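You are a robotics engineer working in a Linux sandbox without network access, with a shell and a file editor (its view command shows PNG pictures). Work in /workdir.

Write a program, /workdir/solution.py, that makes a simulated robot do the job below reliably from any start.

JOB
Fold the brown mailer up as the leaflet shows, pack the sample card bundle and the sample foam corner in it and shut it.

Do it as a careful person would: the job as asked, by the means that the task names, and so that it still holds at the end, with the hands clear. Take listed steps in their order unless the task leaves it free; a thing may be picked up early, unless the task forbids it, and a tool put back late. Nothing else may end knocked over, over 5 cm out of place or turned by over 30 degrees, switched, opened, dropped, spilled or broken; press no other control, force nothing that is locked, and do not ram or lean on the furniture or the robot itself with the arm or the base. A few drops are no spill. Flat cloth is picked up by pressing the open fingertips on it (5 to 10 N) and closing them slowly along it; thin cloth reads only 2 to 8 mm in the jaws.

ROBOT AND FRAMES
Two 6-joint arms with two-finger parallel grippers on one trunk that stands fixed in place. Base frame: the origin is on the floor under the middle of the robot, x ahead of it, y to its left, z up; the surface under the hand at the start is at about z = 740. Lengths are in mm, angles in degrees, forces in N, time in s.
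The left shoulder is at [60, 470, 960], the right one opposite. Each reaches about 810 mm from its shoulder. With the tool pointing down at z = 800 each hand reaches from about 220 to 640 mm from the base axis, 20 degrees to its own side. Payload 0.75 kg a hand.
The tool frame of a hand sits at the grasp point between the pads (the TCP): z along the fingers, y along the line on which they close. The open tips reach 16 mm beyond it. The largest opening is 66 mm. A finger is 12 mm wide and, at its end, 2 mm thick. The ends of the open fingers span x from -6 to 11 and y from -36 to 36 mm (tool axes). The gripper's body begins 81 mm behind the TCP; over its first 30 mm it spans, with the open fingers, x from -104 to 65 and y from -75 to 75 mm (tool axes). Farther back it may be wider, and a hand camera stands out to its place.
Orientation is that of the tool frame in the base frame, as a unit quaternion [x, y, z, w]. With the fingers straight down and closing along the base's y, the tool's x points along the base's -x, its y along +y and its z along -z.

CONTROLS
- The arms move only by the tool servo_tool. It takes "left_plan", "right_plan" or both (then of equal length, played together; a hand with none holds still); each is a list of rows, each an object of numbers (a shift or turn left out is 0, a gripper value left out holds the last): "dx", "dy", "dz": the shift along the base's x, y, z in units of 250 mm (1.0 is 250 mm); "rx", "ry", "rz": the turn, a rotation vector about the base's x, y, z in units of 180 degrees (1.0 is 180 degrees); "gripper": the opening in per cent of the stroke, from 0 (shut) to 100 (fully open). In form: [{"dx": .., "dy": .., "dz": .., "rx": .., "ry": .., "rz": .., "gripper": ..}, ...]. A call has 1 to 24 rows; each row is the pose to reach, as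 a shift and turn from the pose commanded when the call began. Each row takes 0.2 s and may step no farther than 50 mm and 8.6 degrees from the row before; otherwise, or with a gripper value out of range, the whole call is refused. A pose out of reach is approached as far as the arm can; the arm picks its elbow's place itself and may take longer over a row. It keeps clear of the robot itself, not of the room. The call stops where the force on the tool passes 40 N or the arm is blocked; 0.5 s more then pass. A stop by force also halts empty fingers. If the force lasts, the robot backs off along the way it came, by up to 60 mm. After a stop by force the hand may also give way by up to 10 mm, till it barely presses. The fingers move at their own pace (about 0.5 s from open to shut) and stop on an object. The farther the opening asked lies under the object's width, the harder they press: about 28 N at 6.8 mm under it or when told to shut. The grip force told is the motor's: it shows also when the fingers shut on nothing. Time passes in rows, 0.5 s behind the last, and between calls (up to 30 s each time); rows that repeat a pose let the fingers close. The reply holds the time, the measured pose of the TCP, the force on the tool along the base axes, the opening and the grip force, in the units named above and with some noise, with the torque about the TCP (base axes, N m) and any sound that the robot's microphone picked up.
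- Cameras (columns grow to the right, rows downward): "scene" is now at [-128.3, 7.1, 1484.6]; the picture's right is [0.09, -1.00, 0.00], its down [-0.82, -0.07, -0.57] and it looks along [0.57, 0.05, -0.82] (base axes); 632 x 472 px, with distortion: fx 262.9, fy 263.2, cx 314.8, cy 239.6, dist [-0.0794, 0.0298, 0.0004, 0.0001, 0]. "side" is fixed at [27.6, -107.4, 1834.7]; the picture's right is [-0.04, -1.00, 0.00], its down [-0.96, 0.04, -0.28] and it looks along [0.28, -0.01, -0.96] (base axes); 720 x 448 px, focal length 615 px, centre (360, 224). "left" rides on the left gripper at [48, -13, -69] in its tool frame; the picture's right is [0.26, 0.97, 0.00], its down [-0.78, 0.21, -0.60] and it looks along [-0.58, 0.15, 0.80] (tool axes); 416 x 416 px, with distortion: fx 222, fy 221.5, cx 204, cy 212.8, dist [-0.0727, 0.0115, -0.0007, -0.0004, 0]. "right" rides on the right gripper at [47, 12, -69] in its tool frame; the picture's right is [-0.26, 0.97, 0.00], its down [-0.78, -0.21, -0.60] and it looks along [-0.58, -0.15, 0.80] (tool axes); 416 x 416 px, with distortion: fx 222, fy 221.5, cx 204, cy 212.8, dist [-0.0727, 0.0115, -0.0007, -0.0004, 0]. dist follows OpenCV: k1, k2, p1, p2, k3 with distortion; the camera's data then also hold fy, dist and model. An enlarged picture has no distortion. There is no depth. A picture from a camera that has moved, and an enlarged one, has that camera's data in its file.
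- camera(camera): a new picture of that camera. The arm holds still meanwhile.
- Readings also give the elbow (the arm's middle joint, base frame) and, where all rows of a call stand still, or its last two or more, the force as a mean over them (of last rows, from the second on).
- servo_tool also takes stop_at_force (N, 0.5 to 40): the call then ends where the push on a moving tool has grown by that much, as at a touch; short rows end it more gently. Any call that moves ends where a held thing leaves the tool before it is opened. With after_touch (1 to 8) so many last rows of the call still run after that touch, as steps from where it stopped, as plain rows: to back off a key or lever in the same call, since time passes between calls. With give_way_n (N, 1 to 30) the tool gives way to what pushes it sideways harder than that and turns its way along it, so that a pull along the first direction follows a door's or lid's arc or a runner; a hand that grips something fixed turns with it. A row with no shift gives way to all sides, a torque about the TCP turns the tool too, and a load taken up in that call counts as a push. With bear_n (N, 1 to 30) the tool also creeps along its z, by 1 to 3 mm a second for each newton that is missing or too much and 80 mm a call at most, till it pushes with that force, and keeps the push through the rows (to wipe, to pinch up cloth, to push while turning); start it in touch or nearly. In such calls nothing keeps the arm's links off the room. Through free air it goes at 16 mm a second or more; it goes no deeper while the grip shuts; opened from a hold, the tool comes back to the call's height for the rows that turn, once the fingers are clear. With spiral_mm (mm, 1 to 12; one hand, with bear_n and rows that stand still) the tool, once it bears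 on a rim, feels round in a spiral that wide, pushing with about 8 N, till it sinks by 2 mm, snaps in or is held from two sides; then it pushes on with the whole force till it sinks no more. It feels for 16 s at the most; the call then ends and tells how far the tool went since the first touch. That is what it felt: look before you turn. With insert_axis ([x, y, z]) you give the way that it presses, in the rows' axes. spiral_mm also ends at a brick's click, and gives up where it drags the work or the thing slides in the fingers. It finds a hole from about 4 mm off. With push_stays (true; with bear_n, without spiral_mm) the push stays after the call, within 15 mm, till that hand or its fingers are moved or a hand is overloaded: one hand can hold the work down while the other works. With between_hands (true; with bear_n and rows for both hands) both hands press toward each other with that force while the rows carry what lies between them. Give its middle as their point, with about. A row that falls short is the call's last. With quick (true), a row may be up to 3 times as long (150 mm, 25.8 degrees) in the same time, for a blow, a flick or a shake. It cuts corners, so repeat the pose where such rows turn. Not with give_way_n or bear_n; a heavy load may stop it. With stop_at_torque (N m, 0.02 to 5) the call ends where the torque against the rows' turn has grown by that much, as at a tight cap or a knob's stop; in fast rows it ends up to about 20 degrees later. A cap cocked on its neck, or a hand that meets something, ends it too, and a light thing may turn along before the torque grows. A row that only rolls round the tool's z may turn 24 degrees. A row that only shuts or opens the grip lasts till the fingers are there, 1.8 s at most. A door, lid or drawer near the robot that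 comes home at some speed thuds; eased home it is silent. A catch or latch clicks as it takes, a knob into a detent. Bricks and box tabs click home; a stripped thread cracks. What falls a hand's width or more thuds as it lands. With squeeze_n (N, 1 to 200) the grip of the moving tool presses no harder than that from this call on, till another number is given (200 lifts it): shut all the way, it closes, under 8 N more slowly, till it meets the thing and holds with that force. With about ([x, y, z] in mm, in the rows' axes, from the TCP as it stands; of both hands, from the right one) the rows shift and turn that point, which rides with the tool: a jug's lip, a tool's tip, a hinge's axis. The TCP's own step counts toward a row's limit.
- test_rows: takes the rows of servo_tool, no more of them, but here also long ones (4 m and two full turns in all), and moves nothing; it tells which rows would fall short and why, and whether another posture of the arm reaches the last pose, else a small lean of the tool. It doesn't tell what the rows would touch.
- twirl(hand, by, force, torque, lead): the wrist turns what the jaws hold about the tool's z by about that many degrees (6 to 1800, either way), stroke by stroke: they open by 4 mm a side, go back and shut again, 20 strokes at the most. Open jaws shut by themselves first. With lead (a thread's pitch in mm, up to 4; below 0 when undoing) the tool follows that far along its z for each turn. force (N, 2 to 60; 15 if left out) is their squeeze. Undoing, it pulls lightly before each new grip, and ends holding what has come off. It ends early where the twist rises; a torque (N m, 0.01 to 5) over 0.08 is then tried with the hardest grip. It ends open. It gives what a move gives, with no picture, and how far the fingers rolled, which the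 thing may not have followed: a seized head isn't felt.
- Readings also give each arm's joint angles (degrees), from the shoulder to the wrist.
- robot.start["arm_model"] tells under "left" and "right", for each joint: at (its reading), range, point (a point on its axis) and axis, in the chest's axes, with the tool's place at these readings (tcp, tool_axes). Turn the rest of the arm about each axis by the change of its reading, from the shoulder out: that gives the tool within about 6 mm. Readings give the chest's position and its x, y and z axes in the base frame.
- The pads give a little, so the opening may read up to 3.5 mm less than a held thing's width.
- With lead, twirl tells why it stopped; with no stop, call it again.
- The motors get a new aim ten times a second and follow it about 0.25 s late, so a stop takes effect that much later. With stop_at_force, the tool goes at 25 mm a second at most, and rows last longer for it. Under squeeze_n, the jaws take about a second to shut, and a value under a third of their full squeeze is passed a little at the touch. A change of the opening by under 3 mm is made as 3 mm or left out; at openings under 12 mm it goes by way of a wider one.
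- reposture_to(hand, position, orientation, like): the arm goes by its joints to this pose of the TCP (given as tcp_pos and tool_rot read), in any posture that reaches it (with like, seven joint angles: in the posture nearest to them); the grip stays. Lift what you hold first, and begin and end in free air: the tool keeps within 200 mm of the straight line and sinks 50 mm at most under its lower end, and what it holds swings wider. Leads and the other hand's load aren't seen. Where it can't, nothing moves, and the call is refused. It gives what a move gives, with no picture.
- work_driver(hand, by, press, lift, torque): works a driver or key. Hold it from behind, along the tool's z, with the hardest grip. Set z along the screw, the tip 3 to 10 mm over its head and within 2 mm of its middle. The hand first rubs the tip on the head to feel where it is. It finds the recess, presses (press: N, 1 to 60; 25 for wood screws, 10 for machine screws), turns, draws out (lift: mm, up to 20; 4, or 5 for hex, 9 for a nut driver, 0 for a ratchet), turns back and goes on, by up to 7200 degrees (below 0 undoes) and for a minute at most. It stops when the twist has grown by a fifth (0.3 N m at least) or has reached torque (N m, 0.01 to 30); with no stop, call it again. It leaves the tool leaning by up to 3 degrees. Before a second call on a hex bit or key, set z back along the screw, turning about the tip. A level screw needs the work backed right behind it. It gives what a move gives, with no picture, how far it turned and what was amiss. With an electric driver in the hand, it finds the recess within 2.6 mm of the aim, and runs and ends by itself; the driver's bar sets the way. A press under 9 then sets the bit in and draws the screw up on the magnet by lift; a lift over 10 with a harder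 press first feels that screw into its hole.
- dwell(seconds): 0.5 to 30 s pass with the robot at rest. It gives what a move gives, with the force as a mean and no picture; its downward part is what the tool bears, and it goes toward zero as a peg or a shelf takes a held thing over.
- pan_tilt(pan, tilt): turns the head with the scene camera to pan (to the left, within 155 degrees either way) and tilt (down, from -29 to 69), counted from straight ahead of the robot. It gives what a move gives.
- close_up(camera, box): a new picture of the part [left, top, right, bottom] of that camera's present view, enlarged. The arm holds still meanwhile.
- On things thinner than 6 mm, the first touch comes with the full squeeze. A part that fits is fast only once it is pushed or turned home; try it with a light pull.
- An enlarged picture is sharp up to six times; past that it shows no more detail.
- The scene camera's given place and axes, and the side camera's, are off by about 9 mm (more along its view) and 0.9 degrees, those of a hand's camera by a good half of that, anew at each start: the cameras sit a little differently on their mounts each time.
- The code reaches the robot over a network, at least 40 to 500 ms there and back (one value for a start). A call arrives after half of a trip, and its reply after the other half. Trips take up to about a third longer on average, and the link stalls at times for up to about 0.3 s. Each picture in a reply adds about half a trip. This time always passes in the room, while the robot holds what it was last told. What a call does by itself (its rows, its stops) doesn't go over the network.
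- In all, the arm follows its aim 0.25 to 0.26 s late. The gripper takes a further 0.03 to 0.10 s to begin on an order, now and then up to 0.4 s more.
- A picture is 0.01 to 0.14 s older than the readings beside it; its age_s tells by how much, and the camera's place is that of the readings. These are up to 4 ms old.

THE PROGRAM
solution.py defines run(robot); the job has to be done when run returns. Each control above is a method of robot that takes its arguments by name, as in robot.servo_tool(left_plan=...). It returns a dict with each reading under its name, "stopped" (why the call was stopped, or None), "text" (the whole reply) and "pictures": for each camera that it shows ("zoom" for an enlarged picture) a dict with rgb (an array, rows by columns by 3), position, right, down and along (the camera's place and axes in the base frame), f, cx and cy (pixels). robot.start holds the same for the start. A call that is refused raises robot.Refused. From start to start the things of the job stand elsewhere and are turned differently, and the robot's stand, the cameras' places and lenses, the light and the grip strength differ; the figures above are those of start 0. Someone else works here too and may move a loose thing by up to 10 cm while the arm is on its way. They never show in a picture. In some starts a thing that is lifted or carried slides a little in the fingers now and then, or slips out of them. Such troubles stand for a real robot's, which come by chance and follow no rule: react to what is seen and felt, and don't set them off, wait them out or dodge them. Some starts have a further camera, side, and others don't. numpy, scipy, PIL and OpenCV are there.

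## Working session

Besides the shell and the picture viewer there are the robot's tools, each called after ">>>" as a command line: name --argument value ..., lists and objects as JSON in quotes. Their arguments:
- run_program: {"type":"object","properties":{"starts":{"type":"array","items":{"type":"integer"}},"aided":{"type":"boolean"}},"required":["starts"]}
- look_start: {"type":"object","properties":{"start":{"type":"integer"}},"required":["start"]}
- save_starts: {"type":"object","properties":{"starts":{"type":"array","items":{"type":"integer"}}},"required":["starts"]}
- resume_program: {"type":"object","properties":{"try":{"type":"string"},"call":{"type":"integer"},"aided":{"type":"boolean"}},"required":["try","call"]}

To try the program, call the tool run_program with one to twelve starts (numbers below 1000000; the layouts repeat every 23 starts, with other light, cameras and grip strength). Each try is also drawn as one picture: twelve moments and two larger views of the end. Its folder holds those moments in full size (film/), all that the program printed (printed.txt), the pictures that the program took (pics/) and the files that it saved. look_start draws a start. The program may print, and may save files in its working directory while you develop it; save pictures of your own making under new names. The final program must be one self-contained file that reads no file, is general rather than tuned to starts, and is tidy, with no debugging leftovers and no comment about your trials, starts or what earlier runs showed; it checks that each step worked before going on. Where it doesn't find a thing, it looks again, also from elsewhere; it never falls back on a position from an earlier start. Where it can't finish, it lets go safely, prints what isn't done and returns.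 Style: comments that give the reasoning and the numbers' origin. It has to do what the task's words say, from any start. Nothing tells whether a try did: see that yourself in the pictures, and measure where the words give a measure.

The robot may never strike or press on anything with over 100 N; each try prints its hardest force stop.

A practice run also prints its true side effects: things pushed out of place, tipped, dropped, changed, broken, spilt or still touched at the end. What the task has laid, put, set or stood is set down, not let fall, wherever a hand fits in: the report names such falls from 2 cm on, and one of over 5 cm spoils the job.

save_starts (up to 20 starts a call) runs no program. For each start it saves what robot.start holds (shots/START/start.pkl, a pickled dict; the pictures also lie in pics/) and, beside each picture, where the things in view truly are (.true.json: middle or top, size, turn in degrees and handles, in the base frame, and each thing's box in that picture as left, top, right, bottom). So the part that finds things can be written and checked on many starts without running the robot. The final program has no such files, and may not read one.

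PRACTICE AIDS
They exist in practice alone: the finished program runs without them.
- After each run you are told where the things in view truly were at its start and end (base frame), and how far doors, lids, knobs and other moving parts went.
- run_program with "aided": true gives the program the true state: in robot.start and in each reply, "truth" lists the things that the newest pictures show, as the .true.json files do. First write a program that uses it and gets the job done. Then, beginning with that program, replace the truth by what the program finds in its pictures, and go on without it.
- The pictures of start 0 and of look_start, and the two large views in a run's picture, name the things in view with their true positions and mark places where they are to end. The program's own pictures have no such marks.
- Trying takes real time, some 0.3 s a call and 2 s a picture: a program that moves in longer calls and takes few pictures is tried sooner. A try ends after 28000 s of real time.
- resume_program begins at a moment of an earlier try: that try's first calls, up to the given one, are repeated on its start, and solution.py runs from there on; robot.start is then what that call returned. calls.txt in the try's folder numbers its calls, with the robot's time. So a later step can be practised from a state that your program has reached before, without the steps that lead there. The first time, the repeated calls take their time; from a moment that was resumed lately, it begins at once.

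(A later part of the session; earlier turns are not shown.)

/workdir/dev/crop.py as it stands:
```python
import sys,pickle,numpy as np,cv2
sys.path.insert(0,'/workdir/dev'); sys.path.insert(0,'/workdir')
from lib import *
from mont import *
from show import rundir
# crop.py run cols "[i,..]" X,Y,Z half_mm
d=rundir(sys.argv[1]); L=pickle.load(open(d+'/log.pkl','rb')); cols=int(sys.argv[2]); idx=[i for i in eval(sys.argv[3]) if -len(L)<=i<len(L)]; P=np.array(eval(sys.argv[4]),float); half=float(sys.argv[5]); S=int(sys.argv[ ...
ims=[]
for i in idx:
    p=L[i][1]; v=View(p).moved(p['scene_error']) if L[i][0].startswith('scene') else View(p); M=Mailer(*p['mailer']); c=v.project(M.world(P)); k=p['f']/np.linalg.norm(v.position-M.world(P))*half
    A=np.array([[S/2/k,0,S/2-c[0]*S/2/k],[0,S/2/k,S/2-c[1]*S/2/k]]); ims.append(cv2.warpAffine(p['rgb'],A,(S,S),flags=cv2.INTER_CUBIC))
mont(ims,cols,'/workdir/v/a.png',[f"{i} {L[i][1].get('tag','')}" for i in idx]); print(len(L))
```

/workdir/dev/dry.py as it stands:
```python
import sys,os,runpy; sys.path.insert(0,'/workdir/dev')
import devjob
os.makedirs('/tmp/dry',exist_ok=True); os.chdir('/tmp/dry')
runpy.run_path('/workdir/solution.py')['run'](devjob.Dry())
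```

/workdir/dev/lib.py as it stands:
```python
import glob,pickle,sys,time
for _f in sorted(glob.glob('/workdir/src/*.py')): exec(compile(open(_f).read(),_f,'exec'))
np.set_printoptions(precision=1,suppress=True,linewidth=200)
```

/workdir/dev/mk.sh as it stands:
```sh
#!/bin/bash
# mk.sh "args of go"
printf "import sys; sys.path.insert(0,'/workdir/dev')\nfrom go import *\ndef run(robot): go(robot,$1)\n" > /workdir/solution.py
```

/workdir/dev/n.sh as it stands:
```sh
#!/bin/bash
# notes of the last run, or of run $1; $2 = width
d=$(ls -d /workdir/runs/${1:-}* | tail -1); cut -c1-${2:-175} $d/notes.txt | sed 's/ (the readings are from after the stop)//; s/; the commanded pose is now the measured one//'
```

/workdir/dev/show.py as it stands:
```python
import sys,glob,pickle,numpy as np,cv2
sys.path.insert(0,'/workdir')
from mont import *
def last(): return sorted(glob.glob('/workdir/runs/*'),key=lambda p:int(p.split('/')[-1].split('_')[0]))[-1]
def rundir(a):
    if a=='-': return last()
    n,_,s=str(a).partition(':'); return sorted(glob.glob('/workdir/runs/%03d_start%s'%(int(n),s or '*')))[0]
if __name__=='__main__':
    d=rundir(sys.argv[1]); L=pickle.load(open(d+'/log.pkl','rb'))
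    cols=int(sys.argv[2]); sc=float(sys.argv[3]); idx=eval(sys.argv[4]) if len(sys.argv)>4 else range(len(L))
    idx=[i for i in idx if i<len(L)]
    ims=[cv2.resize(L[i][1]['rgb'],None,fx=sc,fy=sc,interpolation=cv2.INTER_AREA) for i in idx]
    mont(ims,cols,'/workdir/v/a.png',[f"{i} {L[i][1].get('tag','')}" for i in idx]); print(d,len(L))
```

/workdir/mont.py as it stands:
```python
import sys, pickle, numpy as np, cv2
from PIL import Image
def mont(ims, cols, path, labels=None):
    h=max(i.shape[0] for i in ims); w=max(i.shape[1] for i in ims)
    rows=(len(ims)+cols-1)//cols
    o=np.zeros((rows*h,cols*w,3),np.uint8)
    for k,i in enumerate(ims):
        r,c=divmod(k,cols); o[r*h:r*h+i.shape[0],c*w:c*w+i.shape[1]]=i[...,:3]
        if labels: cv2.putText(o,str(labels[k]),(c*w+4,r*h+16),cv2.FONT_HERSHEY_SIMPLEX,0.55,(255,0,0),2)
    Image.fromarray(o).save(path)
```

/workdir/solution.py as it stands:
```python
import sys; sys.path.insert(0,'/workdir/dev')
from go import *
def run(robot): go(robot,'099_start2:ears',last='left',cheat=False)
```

>>> resume_program --try "093_start2" --call 126 --aided true

```text
start 2: the program ran to its end; ended at 731 s after 258 calls; force stops 1, the hardest at 40 N; side effects: none; picture: runs/099_start2/film.png
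truly, at the start (base frame, mm): brown mailer middle [254.0, -22.0, 741.0], turned -71.0 degrees; sample card bundle middle [280.0, 314.0, 748.0], turned 172.0 degrees; brown mailer inside top [257.0, -21.0, 743.0], turned -71.0 degrees; sample foam corner middle [371.0, -319.0, 748.0], turned 179.0 degrees; brown mailer right inner wall middle [315.0, -207.0, 741.0], turned to 0.0 degrees (shut 90.0, open 0.0); brown mailer right back ear middle [372.0, -104.0, 741.0], turned to 0.0 degrees (shut 90.0, open 0.0); brown mailer right wall top middle [304.0, -174.0, 741.0], turned to 0.0 degrees (shut 90.0, open 0.0); brown mailer left back ear middle [299.0, 114.0, 741.0], turned to 0.0 degrees (shut 90.0, open 0.0); brown mailer right outer wall middle [293.0, -141.0, 741.0], turned to -0.0 degrees (shut 90.0, open 0.0); brown mailer left lid wing middle [386.0, 133.0, 741.0], turned to 0.0 degrees (shut 90.0, open 0.0); brown mailer right lid wing middle [453.0, -67.0, 741.0], turned to 0.0 degrees (shut 90.0, open 0.0); brown mailer left outer wall middle [214.0, 96.0, 741.0], turned to -0.0 degrees (shut 90.0, open 0.0); brown mailer left wall top middle [203.0, 129.0, 741.0], turned to 0.0 degrees (shut 90.0, open 0.0); brown mailer left inner wall middle [192.0, 162.0, 741.0], turned to 0.0 degrees (shut 90.0, open 0.0); mailer leaflet middle [581.0, -322.0, 873.0], turned -94.0 degrees; brown mailer back wall middle [337.0, 6.0, 741.0], turned to -0.0 degrees (shut 90.0, open 0.0)
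truly, at the end (base frame, mm): brown mailer middle [334.0, 8.0, 741.0], turned -94.0 degrees; sample card bundle middle [368.0, 443.0, 748.0], turned 150.0 degrees; brown mailer inside top [338.0, 8.0, 743.0], turned -94.0 degrees; sample foam corner middle [371.0, -319.0, 748.0], turned 179.0 degrees; brown mailer left inner wall middle [347.0, 200.0, 753.0], turned to 20.9 degrees (shut 90.0, open 0.0); brown mailer right inner wall middle [321.0, -183.0, 752.0], turned to 20.2 degrees (shut 90.0, open 0.0); mailer leaflet middle [581.0, -322.0, 873.0], turned -94.0 degrees; brown mailer left wall top middle [345.0, 168.0, 742.0], turned to 0.1 degrees (shut 90.0, open 0.0); brown mailer right wall top middle [323.0, -151.0, 742.0], turned to 0.2 degrees (shut 90.0, open 0.0); brown mailer left outer wall middle [342.0, 133.0, 742.0], turned to 0.0 degrees (shut 90.0, open 0.0); brown mailer left front ear middle [296.0, 100.0, 779.0], turned to 91.8 degrees (shut 90.0, open 0.0); brown mailer right outer wall middle [325.0, -116.0, 742.0], turned to 0.0 degrees (shut 90.0, open 0.0); brown mailer right lid wing middle [461.0, -106.0, 830.0], turned to -0.7 degrees (shut 90.0, open 0.0); brown mailer left back ear middle [398.0, 98.0, 780.0], turned to 80.9 degrees (shut 90.0, open 0.0); brown mailer left lid wing middle [469.0, 103.0, 836.0], turned to 20.4 degrees (shut 90.0, open 0.0); brown mailer right back ear middle [385.0, -89.0, 781.0], turned to 81.5 degrees (shut 90.0, open 0.0)
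truly, parts that move: brown mailer right inner wall turns from 90 (shut) to 0 (open) degrees: 0 at the start, -0.4 to 55.3 on the way, 20.2 at the end; brown mailer right back ear turns from 90 (shut) to 0 (open) degrees: 0 at the start, -3 to 157.4 on the way, 81.5 at the end; brown mailer right wall top turns from 90 (shut) to 0 (open) degrees: 0 at the start, -1.5 to 0.2 on the way, 0.2 at the end; brown mailer left back ear turns from 90 (shut) to 0 (open) degrees: 0 at the start, -0.5 to 155.7 on the way, 80.9 at the end; brown mailer right outer wall turns from 90 (shut) to 0 (open) degrees: -0 at the start, -0 to 0.3 on the way, 0 at the end; brown mailer left lid wing turns from 90 (shut) to 0 (open) degrees: 0 at the start, 0 to 41.4 on the way, 20.4 at the end; brown mailer right lid wing turns from 90 (shut) to 0 (open) degrees: 0 at the start, -0.7 to 0 on the way, -0.7 at the end; brown mailer left outer wall turns from 90 (shut) to 0 (open) degrees: -0 at the start, -0 to 0.2 on the way, 0 at the end
```

```bash
cd /workdir; dev/n.sh
```

```text
    landed [ 0.   2.8 -0.9] -2.37 [0.66, -0.77, 0.09] [ 0.3 -1.5 29.8]
    landed [-0.1 -0.  -0.6] -1.63 [0.67, -0.73, 0.06] [-1.3 -1.5 28.3]
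    bitten 62.0 12.4 [ 0.4 -1.7 28.6]
    tilted 56.8 10.4 [ 1.2 -1.  19.6]
#143 look 339 111 -65 (+5 +1 +0 t0) front=29/32 
  under l[-97,185,17] w40 F[-7,-2,6] r[76,-41,4] w0 F[0,0,27] | front=32 lw=21 [334,110,-65,0]
  hooked l[-85,123,115] w40 F[0,4,-3] r[76,-40,5] w0 F[0,1,26] | back=45 front=32 lw=41 lid=7 [335,110,-65,0]
  in l[-66,233,26] w0 F[-1,-2,1] r[76,-40,4] w0 F[0,2,26] | back=17 front=32 lw=20 [335,110,-66,0]
  70 l[-50,90,72] w0 F[0,6,3] r[76,-42,4] w0 F[3,-3,30] | back=48 front=32 lw=20 lid=50 [329,109,-62,0]
  over l[-2,25,38] w0 F[2,8,5] r[76,-43,4] w0 F[2,-2,28] | back=129 front=32 lw=20 lid=-20 [327,109,-61,0]
#172 look 331 109 -61 (+5 +0 +0 t0) back=54/59 
CK back 172
    drag (-70, 15, 5) (195, 0, 5)
#182 look 394 15 -83 (+5 +0 +0 t0)  
    drag (-125, -15, 5) (195, 0, 5)
#192 look 393 7 -88 (+4 +1 -1 t0)  
    landed [ 0.7 -2.4 -0.4] -1.63 [-1.17, -0.03, -0.13] [-1.1  1.7 32.4]
    bitten 64.2 12.7 [-1.8  0.5 28.9]
    tilted 60.5 10.8 [-1.6  0.4 19.2]
#208 look 394 6 -88 (+5 +0 +0 t0) li=19/21 
    landed [-1.3 -2.6  0.2] -1.67 [-0.88, 0.07, -0.11] [ 0.3  2.2 28.7]
    bitten 50.2 3.9 [-1.  -4.6 36.6]
#221 look 393 3 -88 (+5 +0 -1 t0) ri=-1/-0 
    landed [-0.2 -1.3 -1.1] -1.77 [0.86, 0.02, 0.03] [-1.3 -0.5 24.8]
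    bitten 64.7 11.7 [-0.3 -0.6 26.2]
    tilted 60.5 10.8 [-0.5 -0.8 20.9]
#238 look 394 4 -88 (+6 +0 +0 t0) ri=18/20 
STOP 248 stopped in row 4 (right hand): the force on the tool passed its limit at 40 N
  shut 2 l[-49,-73,3] w31 F[2,2,0] r[72,23,7] w0 F[-1,3,26] | back=52 front=56 ri=20 [388,4,-88,0]
#259 look 392 3 -88 (+5 +0 +0 t0) front=30/nan 
STOP 267 stopped in row 6 (left hand): the held thing left the tool
  shut 2 l[-48,-62,4] w10 F[-6,-4,17] r[71,21,7] w0 F[2,-1,32] | back=52 front=76 ri=20 [387,3,-88,0]
  130 l[-33,-30,35] w0 F[-1,-5,1] r[71,21,7] w0 F[3,-3,35] | back=52 front=133 ri=20 [387,3,-88,0]
  152 l[-34,-17,17] w0 F[-1,-13,23] r[71,22,7] w0 F[2,-1,34] | back=52 front=161 lfe=-78 rfe=-78 ri=20 [388,3,-88,0]
#287 look 392 3 -88 (+5 +1 -0 t0) front=86/nan 
CK front 287
  60 l[-96,-16,10] w34 F[-2,-2,0] r[64,6,7] w0 F[-1,1,28] | back=52 front=85 lfe=60 li=21 rfe=-38 ri=20 [387,2,-88,0]
  140 l[-45,-29,8] w34 F[-4,-2,1] r[64,6,7] w0 F[-1,1,30] | back=52 front=82 lfe=141 rfe=-38 ri=20 [387,2,-88,0]
  174 l[-34,-48,12] w34 F[3,7,0] r[64,6,7] w0 F[-1,0,30] | back=52 front=81 lfe=172 rfe=-38 ri=20 [387,2,-88,0]
#305 look 391 2 -88 (+5 +1 -0 t0) lfe=90/92 
  60 l[-73,32,7] w0 F[3,3,28] r[96,-16,9] w34 F[2,-3,1] | back=52 front=84 lfe=92 li=21 rfe=60 ri=20 [386,1,-88,0]
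  140 l[-73,31,6] w0 F[3,4,27] r[44,-29,10] w34 F[4,-2,0] | back=52 front=79 lfe=92 li=21 lw=20 rfe=141 [386,1,-88,0]
  174 l[-73,31,6] w0 F[4,3,28] r[34,-50,12] w34 F[-4,5,0] | back=52 front=70 lfe=92 li=21 lw=20 rfe=172 [386,2,-88,0]
#323 look 390 3 -88 (+5 +1 -0 t0) rfe=86/92 
    drag (-125, -15, 5) (125, 35, 5)
#333 look 349 7 -93 (+5 +0 -0 t0)  
    drag (-125, -15, 5) (125, 35, 5)
#343 look 340 9 -94 (+5 +1 -0 t0)  
  50 l[-74,32,7] w0 F[2,1,30] r[121,42,31] w0 F[-1,1,-3] | back=60 lfe=92 li=21 rbe=53 rfe=92 ri=20 [335,8,-94,0]
  125 l[-74,32,7] w0 F[2,1,29] r[67,44,37] w0 F[3,-1,0] | back=52 lfe=92 li=21 rbe=133 rfe=92 [335,8,-94,0]
  150 l[-75,31,7] w0 F[2,1,29] r[54,54,28] w0 F[3,-2,2] | back=51 lfe=92 li=21 lw=20 rbe=157 rfe=92 [335,9,-94,0]
#363 look 339 11 -94 (+5 +1 -0 t0) rbe=78/82 
  50 l[-121,42,34] w0 F[0,2,-2] r[19,1,5] w0 F[-3,2,28] | back=53 front=70 lbe=52 lfe=92 li=21 lw=20 rbe=82 rfe=92 [334,10,-94,0]
  125 l[-67,43,37] w0 F[-2,-2,1] r[19,1,5] w0 F[-3,2,27] | back=50 front=70 lbe=131 lfe=92 li=21 lw=20 rbe=82 rfe=92 [334,10,-94,0]
  150 l[-55,53,28] w0 F[-2,-3,1] r[19,1,5] w0 F[-2,1,27] | back=49 front=70 lbe=156 lfe=92 lw=20 rbe=82 rfe=92 [334,10,-94,0]
#384 look 339 9 -94 (+5 +1 -0 t0) lbe=78/81 
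CK ears 384
```

```bash
cd /workdir; sed -i "s/self.hold('right', (72, 20), aim(\[-0.75, 0.05, -1\], \[1, 0, 0\]), 22)/self.hold('right', (76, 20), aim([-0.75, 0.05, -1], [1, 0, 0]), 19)/; s/self.hold(OTHER\[hand\], \*holder, 22)/self.hold(OTHER[hand], *holder, 20)/" src/j_job.py; dev/mk.sh "'099_start2:ears',last='left',cheat=False"; ST=2 PAN=body python3 dev/dry.py | cut -c1-220
```

```text
   ! place:64 drag:52 r rail:right wing=-1;
   ! shift:65 go:36 r rail:right wing=2;
   ! build_side:129 seat_side:175 arms=16(f+/rail); l q5=2;
   ! seat_side:176 go:36 arms=8(rail/rail);
   ! seat_side:182 touch:40 arms=9(rail/rail);
   ! seat_side:188 touch:40 arms=9(d405/d405);
   ! shift:65 go:36 arms=8(rail/rail);
   ! seat_side:191 go:36 arms=15(f-/d405);
   ! build_side:129 seat_side:192 l q5=2;
== right
   ! raise_side:142 touch:40 l cam:left wing=3;
   ! roll_side:158 touch:40 l cam:left wing=-1;
   ! roll_side:158 touch:40 l cam:left wing=-1; arms=8(rail/rail); l cam:lid=0;
   ! shift:65 go:36 arms=8(rail/rail);
   ! shift:65 go:36 arms=16(rail/rail);
   ! build_side:129 seat_side:175 r q5=2;
   ! seat_side:176 go:36 arms=8(rail/rail);
   ! seat_side:182 touch:40 arms=9(rail/rail); l cam:lid=1; l cam:left wing=-1;
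   ! seat_side:188 touch:40 arms=9(d405/d405);
   ! shift:65 go:36 arms=8(rail/rail);
   ! seat_side:191 go:36 arms=15(d405/f+);
   ! build_side:129 seat_side:192 r q5=2;
   ! shift:65 go:36 l cam:lid=1; l cam:left wing=-1;
   ! shift:65 go:36 l cam:lid=6; l cam:left wing=3;
== left
```

>>> resume_program --try "099_start2" --call 384 --aided true

```text
start 2: the program ran to its end; ended at 1136 s after 206 calls; force stops 1, the hardest at 40 N; side effects: none; picture: runs/100_start2/film.png
truly, at the start (base frame, mm): brown mailer middle [254.0, -22.0, 741.0], turned -71.0 degrees; sample card bundle middle [280.0, 314.0, 748.0], turned 172.0 degrees; brown mailer inside top [257.0, -21.0, 743.0], turned -71.0 degrees; sample foam corner middle [371.0, -319.0, 748.0], turned 179.0 degrees; brown mailer right inner wall middle [315.0, -207.0, 741.0], turned to 0.0 degrees (shut 90.0, open 0.0); brown mailer right back ear middle [372.0, -104.0, 741.0], turned to 0.0 degrees (shut 90.0, open 0.0); brown mailer right wall top middle [304.0, -174.0, 741.0], turned to 0.0 degrees (shut 90.0, open 0.0); brown mailer left back ear middle [299.0, 114.0, 741.0], turned to 0.0 degrees (shut 90.0, open 0.0); brown mailer right outer wall middle [293.0, -141.0, 741.0], turned to -0.0 degrees (shut 90.0, open 0.0); brown mailer left lid wing middle [386.0, 133.0, 741.0], turned to 0.0 degrees (shut 90.0, open 0.0); brown mailer right lid wing middle [453.0, -67.0, 741.0], turned to 0.0 degrees (shut 90.0, open 0.0); brown mailer left outer wall middle [214.0, 96.0, 741.0], turned to -0.0 degrees (shut 90.0, open 0.0); brown mailer left wall top middle [203.0, 129.0, 741.0], turned to 0.0 degrees (shut 90.0, open 0.0); brown mailer left inner wall middle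 [192.0, 162.0, 741.0], turned to 0.0 degrees (shut 90.0, open 0.0); mailer leaflet middle [581.0, -322.0, 873.0], turned -94.0 degrees; brown mailer back wall middle [337.0, 6.0, 741.0], turned to -0.0 degrees (shut 90.0, open 0.0)
truly, at the end (base frame, mm): brown mailer middle [384.0, -101.0, 741.0], turned -95.0 degrees; sample card bundle middle [368.0, 443.0, 748.0], turned 150.0 degrees; brown mailer inside top [388.0, -101.0, 743.0], turned -95.0 degrees; sample foam corner middle [371.0, -319.0, 748.0], turned 179.0 degrees; brown mailer right wall top middle [371.0, -233.0, 794.0], turned to 40.1 degrees (shut 90.0, open 0.0); brown mailer right inner wall middle [374.0, -203.0, 805.0], turned to 74.3 degrees (shut 90.0, open 0.0); brown mailer right outer wall middle [373.0, -213.0, 766.0], turned to 51.2 degrees (shut 90.0, open 0.0); brown mailer right front ear middle [342.0, -187.0, 773.0], turned to 89.4 degrees (shut 90.0, open 0.0); brown mailer right lid wing middle [495.0, -217.0, 840.0], turned to -0.2 degrees (shut 90.0, open 0.0); brown mailer right back ear middle [426.0, -194.0, 780.0], turned to 92.6 degrees (shut 90.0, open 0.0); mailer leaflet middle [581.0, -322.0, 873.0], turned -94.0 degrees; brown mailer front wall middle [326.0, -95.0, 773.0], turned to 86.1 degrees (shut 90.0, open 0.0); brown mailer lid middle [504.0, -112.0, 840.0], turned to -5.0 degrees (shut 90.0, open 0.0); brown mailer back wall middle [456.0, -107.0, 769.0], turned to 59.2 degrees (shut 90.0, open 0.0); brown mailer tuck flap middle [552.0, -117.0, 907.0], turned to 0.1 degrees (shut 90.0, open 0.0); brown mailer left inner wall middle [402.0, 92.0, 748.0], turned to 12.5 degrees (shut 90.0, open 0.0)
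truly, parts that move: brown mailer right inner wall turns from 90 (shut) to 0 (open) degrees: 0 at the start, -0.4 to 138.4 on the way, 74.3 at the end; brown mailer right back ear turns from 90 (shut) to 0 (open) degrees: 0 at the start, -3 to 159.4 on the way, 92.6 at the end; brown mailer right wall top turns from 90 (shut) to 0 (open) degrees: 0 at the start, -1.5 to 80 on the way, 40.1 at the end; brown mailer left back ear turns from 90 (shut) to 0 (open) degrees: 0 at the start, -0.5 to 155.7 on the way, 79.9 at the end; brown mailer right outer wall turns from 90 (shut) to 0 (open) degrees: -0 at the start, -0 to 90.6 on the way, 51.2 at the end; brown mailer left lid wing turns from 90 (shut) to 0 (open) degrees: 0 at the start, 0 to 41.4 on the way, 15.9 at the end; brown mailer right lid wing turns from 90 (shut) to 0 (open) degrees: 0 at the start, -1.4 to 0 on the way, -0.2 at the end; brown mailer left outer wall turns from 90 (shut) to 0 (open) degrees: -0 at the start, -1.3 to 0.4 on the way, 0.2 at the end
FAILED the mailer could not be slid into place
```

```bash
cd /workdir; dev/n.sh
```

```text
    drag (-125, -15, 5) (125, 35, 5)
#394 look 386 6 -89 (+5 +1 -0 t0)  
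    drag (-125, -15, 5) (125, -15, 5)
#404 look 390 7 -89 (+5 +1 -0 t0)  
  under l[-11,0,5] w0 F[3,2,26] r[158,0,18] w40 F[1,-1,1] | back=50 front=70 lbe=81 lfe=92 rbe=81 rfe=92 ri=30 ro=2 rt=3 [385,6,-89,0]
  raised l[-11,0,5] w0 F[3,2,27] r[134,4,40] w47 F[3,0,-3] | back=50 front=70 lbe=81 lfe=92 rbe=81 rfe=92 ri=25 ro=25 rt=3 [385,6,-89,0]
  raised l[-11,0,5] w0 F[2,1,27] r[114,4,56] w60 F[2,0,-1] | back=50 front=70 lbe=81 lfe=92 rbe=81 rfe=92 ri=25 ro=41 [385,6,-89,0]
  raised l[-11,0,5] w0 F[1,2,27] r[88,3,72] w66 F[1,1,-3] | back=50 front=70 lbe=81 lfe=92 rbe=81 rfe=92 ri=25 ro=71 [385,6,-89,0]
#426 look 388 8 -89 (+5 +1 -0 t0) ro=34/32 back=48/nan 
  gripped l[-90,45,37] w2 F[1,0,3] | back=50 front=70 lbe=90 lfe=92 li=21 lw=20 rbe=81 rfe=92 [384,8,-89,0]
  clamped l[-91,20,18] w2 F[-1,0,20] | back=92 front=70 lbe=89 lfe=92 li=21 lw=13 lid=-12 rbe=88 rfe=92 [382,8,-88,0]
  roll 60 l[-91,20,17] w2 F[0,-1,19] r[82,15,59] w44 F[2,-1,4] | back=92 lbe=88 lfe=92 lw=13 rbe=89 rfe=92 ri=99 ro=85 rt=12 [383,7,-87,0]
  roll 89 l[-91,20,18] w2 F[1,1,16] r[86,13,49] w15 F[-2,2,10] | back=92 lbe=88 lfe=92 lw=13 rbe=90 rfe=90 ri=138 ro=90 rt=18 [382,7,-88,0]
  over l[98,-38,82] w0 F[-3,-1,1] r[91,11,44] w8 F[0,1,9] | back=91 front=87 lbe=81 lfe=92 lid=-4 rbe=90 rfe=90 ri=121 ro=90 rt=59 [383,7,-89,0]
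  eased l[98,-37,74] w0.0 F[9,3,28] r[91,11,43] w8.8 F[0,1,7] g10 | 90.2 67.6 112.3 foot u86.8 z1.9 b91 f87 [383,7,-89,0]
  pressed 26 l[98,-38,73] w0.0 F[3,0,29] r[89,11,47] w19.8 F[-1,0,-1] g1 | 89.9 69.9 91.0 foot u65.5 z5.3 b91 f86 [383,7,-89,0]
  pressed 31 l[97,-37,72] w0.0 F[6,3,36] r[89,10,47] w19.8 F[-2,-1,-2] g0 | 90.6 80.0 86.4 foot u71.1 z2.1 b83 f86 [383,8,-89,0]
#474 look 389 9 -89 (+5 +2 -0 t0) ro=47/52 ~ rt=90/39 ri=90/71
#475 look 388 7 -89 (+4 +0 -0 t0) ro=52/52 
  gripped l[-90,25,24] w2 F[0,1,2] | back=60 front=86 lbe=89 lfe=92 li=21 lw=16 lid=-3 rbe=81 rfe=90 ri=71 [385,6,-89,0]
  clamped l[-92,17,11] w2 F[3,1,7] | back=79 front=86 lbe=88 lfe=91 li=21 lw=16 lid=-3 rbe=81 rfe=90 ri=71 [385,7,-88,0]
  roll 60 l[-101,15,5] w2 F[-2,1,6] r[88,21,64] w45 F[9,-6,15] | back=86 lbe=86 lfe=87 li=21 rbe=89 rfe=90 ri=54 ro=46 rt=66 [392,14,-83,0]
  roll 89 l[-102,15,4] w2 F[-2,2,5] r[77,20,69] w0 F[-4,4,21] | back=87 lbe=85 lfe=87 li=21 rbe=85 rfe=90 ri=83 ro=41 rt=40 [393,14,-83,0]
  over l[84,-30,83] w0 F[-2,0,2] r[79,21,68] w0 F[-3,2,24] | back=88 front=86 lbe=81 lfe=87 lid=-3 rbe=86 rfe=89 ri=84 ro=40 rt=39 [393,14,-84,0]
  eased l[86,-29,74] w0.0 F[2,1,31] r[78,21,68] w0.0 F[-4,4,22] g17 | 40.4 37.2 86.5 foot u79.9 z66.9 b88 f86 [393,14,-84,0]
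  pressed 26 l[84,-28,72] w0.0 F[-4,-2,31] r[86,21,68] w19.1 F[4,-2,8] g0 | 42.8 35.4 88.2 foot u77.4 z66.4 b88 f87 [393,14,-84,0]
  pressed 31 l[84,-28,72] w0.0 F[-1,-1,36] r[85,21,68] w19.4 F[3,-1,6] g0 | 43.1 35.5 88.2 foot u77.0 z66.2 b88 f87 [393,14,-84,0]
#519 look 396 39 -83 (+5 +3 -0 t0) ro=40/43 
#520 look 396 39 -83 (+5 +3 -0 t0) ro=41/43 
    drag (-125, 35, 5) (70, 15, 5)
#530 look 401 1 -86 (+5 +8 +0 t0)  ~ ro=41/51
    drag (-125, 35, 5) (70, 15, 5)
#542 look 404 -53 -86 (+4 +5 +0 t0)  
    drag (-125, 35, 5) (70, 15, 5)
#554 look 415 -73 -88 (+4 +6 +1 t0)  ~ back=89/55
    drag (-125, 35, 5) (70, 15, 5)
#566 look 412 -81 -93 (+4 +7 +0 t0)  ~ ro=41/50 back=87/54
    drag (-125, -15, 5) (70, 15, 5)
#578 look 404 -79 -92 (+4 +6 +0 t0)  ~ ro=41/50 back=87/52
    drag (-125, -15, 5) (70, 15, 5)
#590 look 388 -92 -95 (+4 +9 -0 t0)  ~ ro=41/51 back=88/59
FAILED the mailer could not be slid into place
```

```bash
cd /workdir; for r in 07[0-7]; do :; done; for d in runs/07[1-7]*; do echo $d; cat $d/printed.txt $d/notes.txt 2>/dev/null | grep -i "foot\|HEARD\|roll 89\|over" | cut -c1-165 | head -14; done; python3 dev/crop.py 100 4 "[9,10,11,12,13,14,15,16]" "(90,0,30)" 90 300
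```

```text
runs/071_start12
HEARD 403 click, click
runs/072_start12
  begin l[-91,-6,42] w8.1 F[0,0,2] g23 | 90.2 64.3 115.5 foot u86.8 z2.2 b89 f88 [388,22,-77,0]
  hard l[-91,-8,42] w8.1 F[0,2,21] g23 | 90.3 63.9 115.9 foot u86.9 z2.3 b89 f88 [387,22,-77,0]
  tilt 6 l[-91,-7,41] w9.0 F[-4,-2,20] g26 | 90.4 64.1 115.7 foot u86.8 z2.2 b89 f88 [387,22,-77,0]
  tilt 12 l[-91,-7,41] w11.2 F[-5,-1,20] g33 | 90.4 64.6 115.2 foot u86.8 z2.2 b89 f88 [387,22,-77,0]
  tilt 18 l[-92,-7,40] w14.3 F[-8,-3,22] g33 | 90.4 65.8 114.1 foot u86.9 z2.0 b89 f88 [387,22,-77,0]
  tilt 24 l[-93,-7,40] w17.9 F[-8,-3,22] g33 | 90.4 65.9 113.9 foot u86.8 z2.0 b89 f88 [387,22,-77,0]
  back l[-91,-7,40] w8.1 F[3,0,1] g20 | 90.4 59.8 119.8 foot u86.9 z2.7 b89 f88 [386,22,-77,0]
  loose l[-91,-7,54] w14.0 F[1,0,-2] g2 | 89.7 55.8 113.8 foot u75.8 z4.3 b89 f88 [385,27,-77,5]
  hard l[-99,-10,41] w8.1 F[1,-1,8] g33 | 90.4 60.6 119.1 foot u86.9 z2.6 b89 f88 [382,29,-77,0]
  tilt 6 l[-99,-10,40] w9.2 F[-4,-1,7] g33 | 90.4 61.3 118.3 foot u86.8 z2.5 b89 f88 [382,29,-77,0]
  tilt 12 l[-98,-9,40] w11.8 F[-5,-1,7] g32 | 90.4 62.3 117.4 foot u86.8 z2.4 b89 f88 [383,27,-77,0]
  tilt 18 l[-96,-8,41] w14.3 F[-6,0,9] g33 | 90.4 63.1 116.6 foot u86.8 z2.3 b89 f88 [384,25,-77,0]
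  tilt 24 l[-96,-6,42] w17.6 F[-5,0,9] g33 | 90.4 63.3 116.4 foot u86.8 z2.3 b89 f88 [385,24,-78,1]
  back l[-93,-7,51] w8.1 F[2,1,0] g26 | 90.4 59.4 120.2 foot u86.9 z2.7 b89 f88 [385,24,-77,0]
runs/073_start12
  free l[-92,8,44] w8.7 F[1,1,1] r[133,-50,119] w0.0 F[-1,2,0] g18 | 90.5 53.9 123.2 foot u84.4 z3.3 b89 f88 [385,23,-77,0]
  over l[-92,7,43] w8 F[0,0,1] r[-91,-42,79] w0 F[1,-1,1] | back=89 front=88 lbe=90 lfe=90 li=120 lo=90 lt=59 ri=85 rt=94 [385,23,-77,0]
  pressed 16 l[-92,7,43] w8.4 F[2,2,0] r[-93,-43,75] w0.0 F[-4,3,20] g13 | 90.4 60.5 119.1 foot u86.8 z2.6 b89 f88 [385,23,-77,0]
  pressed 23 l[-92,7,43] w8.4 F[1,2,1] r[-93,-43,75] w0.0 F[-5,4,26] g14 | 90.4 63.6 116.2 foot u86.9 z2.3 b89 f88 [385,23,-77,0]
  pressed 30 l[-91,7,43] w8.7 F[1,3,1] r[-93,-43,75] w0.0 F[-2,3,31] g14 | 90.4 72.4 107.7 foot u86.8 z1.3 b89 f88 [385,23,-77,0]
runs/074_start12
  roll 89 l[-93,22,17] w2 F[0,1,14] r[87,15,48] w14 F[-3,3,8] | lbe=85 lfe=89 li=24 lw=-2 rbe=90 rfe=90 ri=137 ro=90 rt=22 [397,30,-82,0]
  squeezed l[-93,22,17] w2.0 F[0,1,14] r[87,15,48] w14.0 F[-3,3,8] g26 | 90.5 24.0 135.7 foot u67.7 z9.3 bnan fnan [397,30,-82,0]
  free l[-90,-4,128] w30.0 F[0,1,0] r[89,13,48] w10.9 F[0,1,8] g32 | 90.5 38.6 130.3 foot u76.3 z5.7 b91 f89 [394,28,-81,0]
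  over l[92,-66,66] w0 F[-4,-2,3] r[91,13,45] w8 F[2,1,8] | back=91 front=89 lbe=82 lfe=93 lid=-3 rbe=90 rfe=90 ri=122 ro=90 rt=58 [394,28,-81,0]
  pressed l[93,-67,63] w0.0 F[-9,-7,38] r[93,14,44] w8.1 F[-3,2,2] g33 | 90.4 60.5 119.2 foot u86.9 z2.6 b91 f89 [395,28,-81,1]
  eased l[87,-79,34] w0.0 F[3,-3,23] r[97,1,17] w9.0 F[-8,6,-5] g8 | 90.4 61.4 118.3 foot u86.9 z2.5 b90 f89 [390,22,-80,0]
  opened l[87,-81,32] w0.0 F[3,-4,23] r[98,0,16] w20.2 F[-5,4,-26] g1 | 90.0 50.7 117.8 foot u74.9 z4.9 b81 f88 [391,15,-80,0]
  pressed 26 l[86,-81,31] w0.0 F[1,-4,23] r[99,0,16] w20.2 F[-3,4,-24] g1 | 90.0 50.7 117.8 foot u74.9 z4.9 b81 f88 [391,15,-80,0]
  pressed 31 l[86,-81,31] w0.0 F[2,-5,31] r[99,0,16] w20.2 F[-5,3,-30] g1 | 90.0 50.7 117.8 foot u74.9 z4.9 b81 f88 [392,15,-80,0]
runs/075_start12
  over l[88,-36,77] w0 F[-2,-1,1] r[91,13,46] w8 F[0,2,6] | back=91 front=89 lbe=82 lfe=93 lid=-3 rbe=90 rfe=90 ri=122 ro=90 rt=58 [394,28,-81,0]
  pressed l[87,-34,70] w0.0 F[8,4,28] r[91,13,45] w7.8 F[0,3,7] g33 | 90.4 58.2 121.2 foot u86.7 z2.8 b91 f89 [394,28,-81,0]
  eased l[86,-34,69] w0.0 F[6,2,31] r[91,13,45] w8.4 F[0,4,10] g10 | 90.4 59.7 119.8 foot u86.8 z2.7 b91 f89 [394,28,-81,0]
  opened l[86,-34,70] w0.0 F[1,0,33] r[87,10,47] w20.2 F[1,-1,-2] g2 | 89.4 42.0 110.8 foot u58.9 z11.9 b78 f88 [394,28,-81,0]
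  pressed 26 l[86,-34,70] w0.0 F[-4,0,31] r[87,11,47] w20.2 F[1,0,-3] g2 | 89.4 41.6 110.5 foot u58.2 z12.3 b78 f88 [394,28,-81,0]
  pressed 31 l[86,-34,70] w0.0 F[0,0,39] r[87,11,48] w20.2 F[1,0,-2] g1 | 89.5 41.4 110.1 foot u57.6 z12.6 b78 f88 [394,28,-81,0]
runs/076_start12
  over l[96,-34,81] w0 F[-2,0,2] r[91,13,45] w8 F[0,1,8] | back=91 front=89 lbe=82 lfe=93 lid=-3 rbe=90 rfe=90 ri=122 ro=90 rt=58 [394,28,-81,0]
  pressed l[98,-33,76] w0.0 F[2,0,31] r[91,13,45] w7.8 F[0,4,7] g33 | 90.4 59.6 120.0 foot u86.9 z2.7 b91 f89 [394,28,-81,0]
HEARD 318 click, click
  eased l[97,-34,74] w0.0 F[4,2,30] r[92,13,43] w9.0 F[-2,4,9] g9 | 90.4 79.7 100.6 foot u86.9 z0.5 b91 f89 [394,28,-81,0]
  opened l[97,-34,74] w0.0 F[2,1,32] r[89,14,48] w19.9 F[0,0,0] g0 | 90.4 79.7 100.6 foot u86.9 z0.5 b90 f89 [394,28,-81,0]
runs/077_start12
  home l[-384,-39,194] w0.0 F[0,0,0] r[83,-7,66] w0.0 F[-4,5,24] g26 | 89.6 93.2 87.2 foot u86.8 z-1.0 b90 f89 [395,28,-80,1]
  free l[-89,10,45] w9.2 F[1,2,6] r[128,-49,117] w0.0 F[-2,2,0] g32 | 90.5 48.8 126.4 foot u82.6 z3.9 b89 f89 [392,26,-80,0]
HEARD 365 click, click
  eased l[-91,10,42] w9.0 F[3,3,5] r[-97,-39,72] w0.0 F[0,-1,32] g10 | 89.9 81.7 98.7 foot u86.9 z0.3 b89 f89 [393,27,-79,0]
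  home l[-85,-10,63] w0.0 F[3,2,25] r[394,-189,193] w0.0 F[0,1,0] g26 | 89.6 95.0 85.4 foot u86.9 z-1.2 b89 f89 [393,27,-79,1]
45
```

View /workdir/v/a.png

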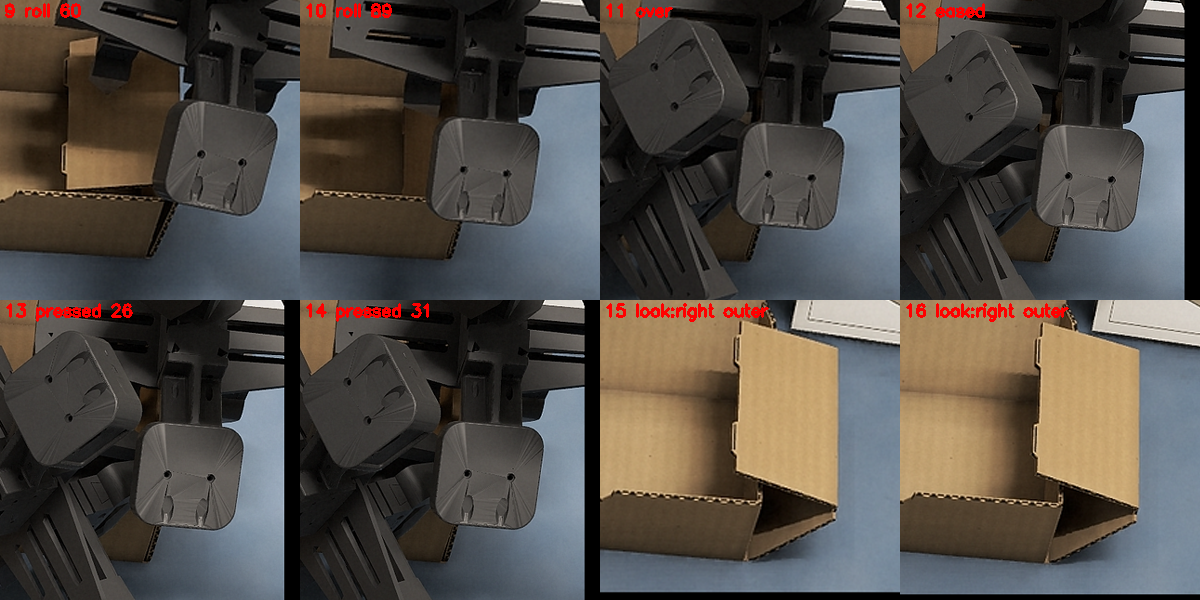

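```bash
cd /workdir; ls; wc -l src/*.py dev/*.py; cat solution.py
```

```text
dev
mont.py
pics
runs
shots
solution.py
src
start0
v
    52 src/a_geom.py
    87 src/b_model.py
   191 src/c_vision.py
   237 src/d_arm.py
   162 src/e_find.py
   162 src/f_cell.py
   111 src/g_hands.py
   418 src/h_fold.py
   200 src/i_pack.py
   174 src/j_job.py
    17 dev/an1.py
    74 dev/base.py
    82 dev/coll.py
    12 dev/crop.py
    90 dev/ctl.py
   155 dev/devjob.py
     4 dev/dry.py
    15 dev/ds.py
    32 dev/go.py
     9 dev/h1.py
    13 dev/h2.py
    26 dev/h3.py
    26 dev/h4.py
    20 dev/h5.py
    35 dev/h6.py
    11 dev/h7.py
    36 dev/hs.py
    27 dev/kin.py
    11 dev/lagchk.py
     6 dev/lay.py
    11 dev/lay2.py
     3 dev/lib.py
     7 dev/mv.py
    10 dev/q.py
    18 dev/rect.py
    38 dev/s1.py
     6 dev/s2.py
    12 dev/s3.py
     2 dev/s4.py
     5 dev/s5.py
    76 dev/see.py
    13 dev/show.py
   103 dev/sim.py
    18 dev/t1.py
    12 dev/t10.py
    29 dev/t2.py
    11 dev/t20.py
    12 dev/t21.py
    28 dev/t22.py
    14 dev/t23.py
    17 dev/t24.py
    12 dev/t25.py
    11 dev/t26.py
     7 dev/t27.py
    14 dev/t3.py
    13 dev/t30.py
    11 dev/t31.py
    15 dev/t32.py
    13 dev/t33.py
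     8 dev/t34.py
    13 dev/t35.py
     2 dev/t36.py
    35 dev/t4.py
    18 dev/t5.py
     5 dev/t6.py
    12 dev/t7.py
    14 dev/t8.py
    12 dev/t9.py
    12 dev/tops.py
    12 dev/vis.py
  3179 total
import sys; sys.path.insert(0,'/workdir/dev')
from go import *
def run(robot): go(robot,'099_start2:ears',last='left',cheat=False)
```

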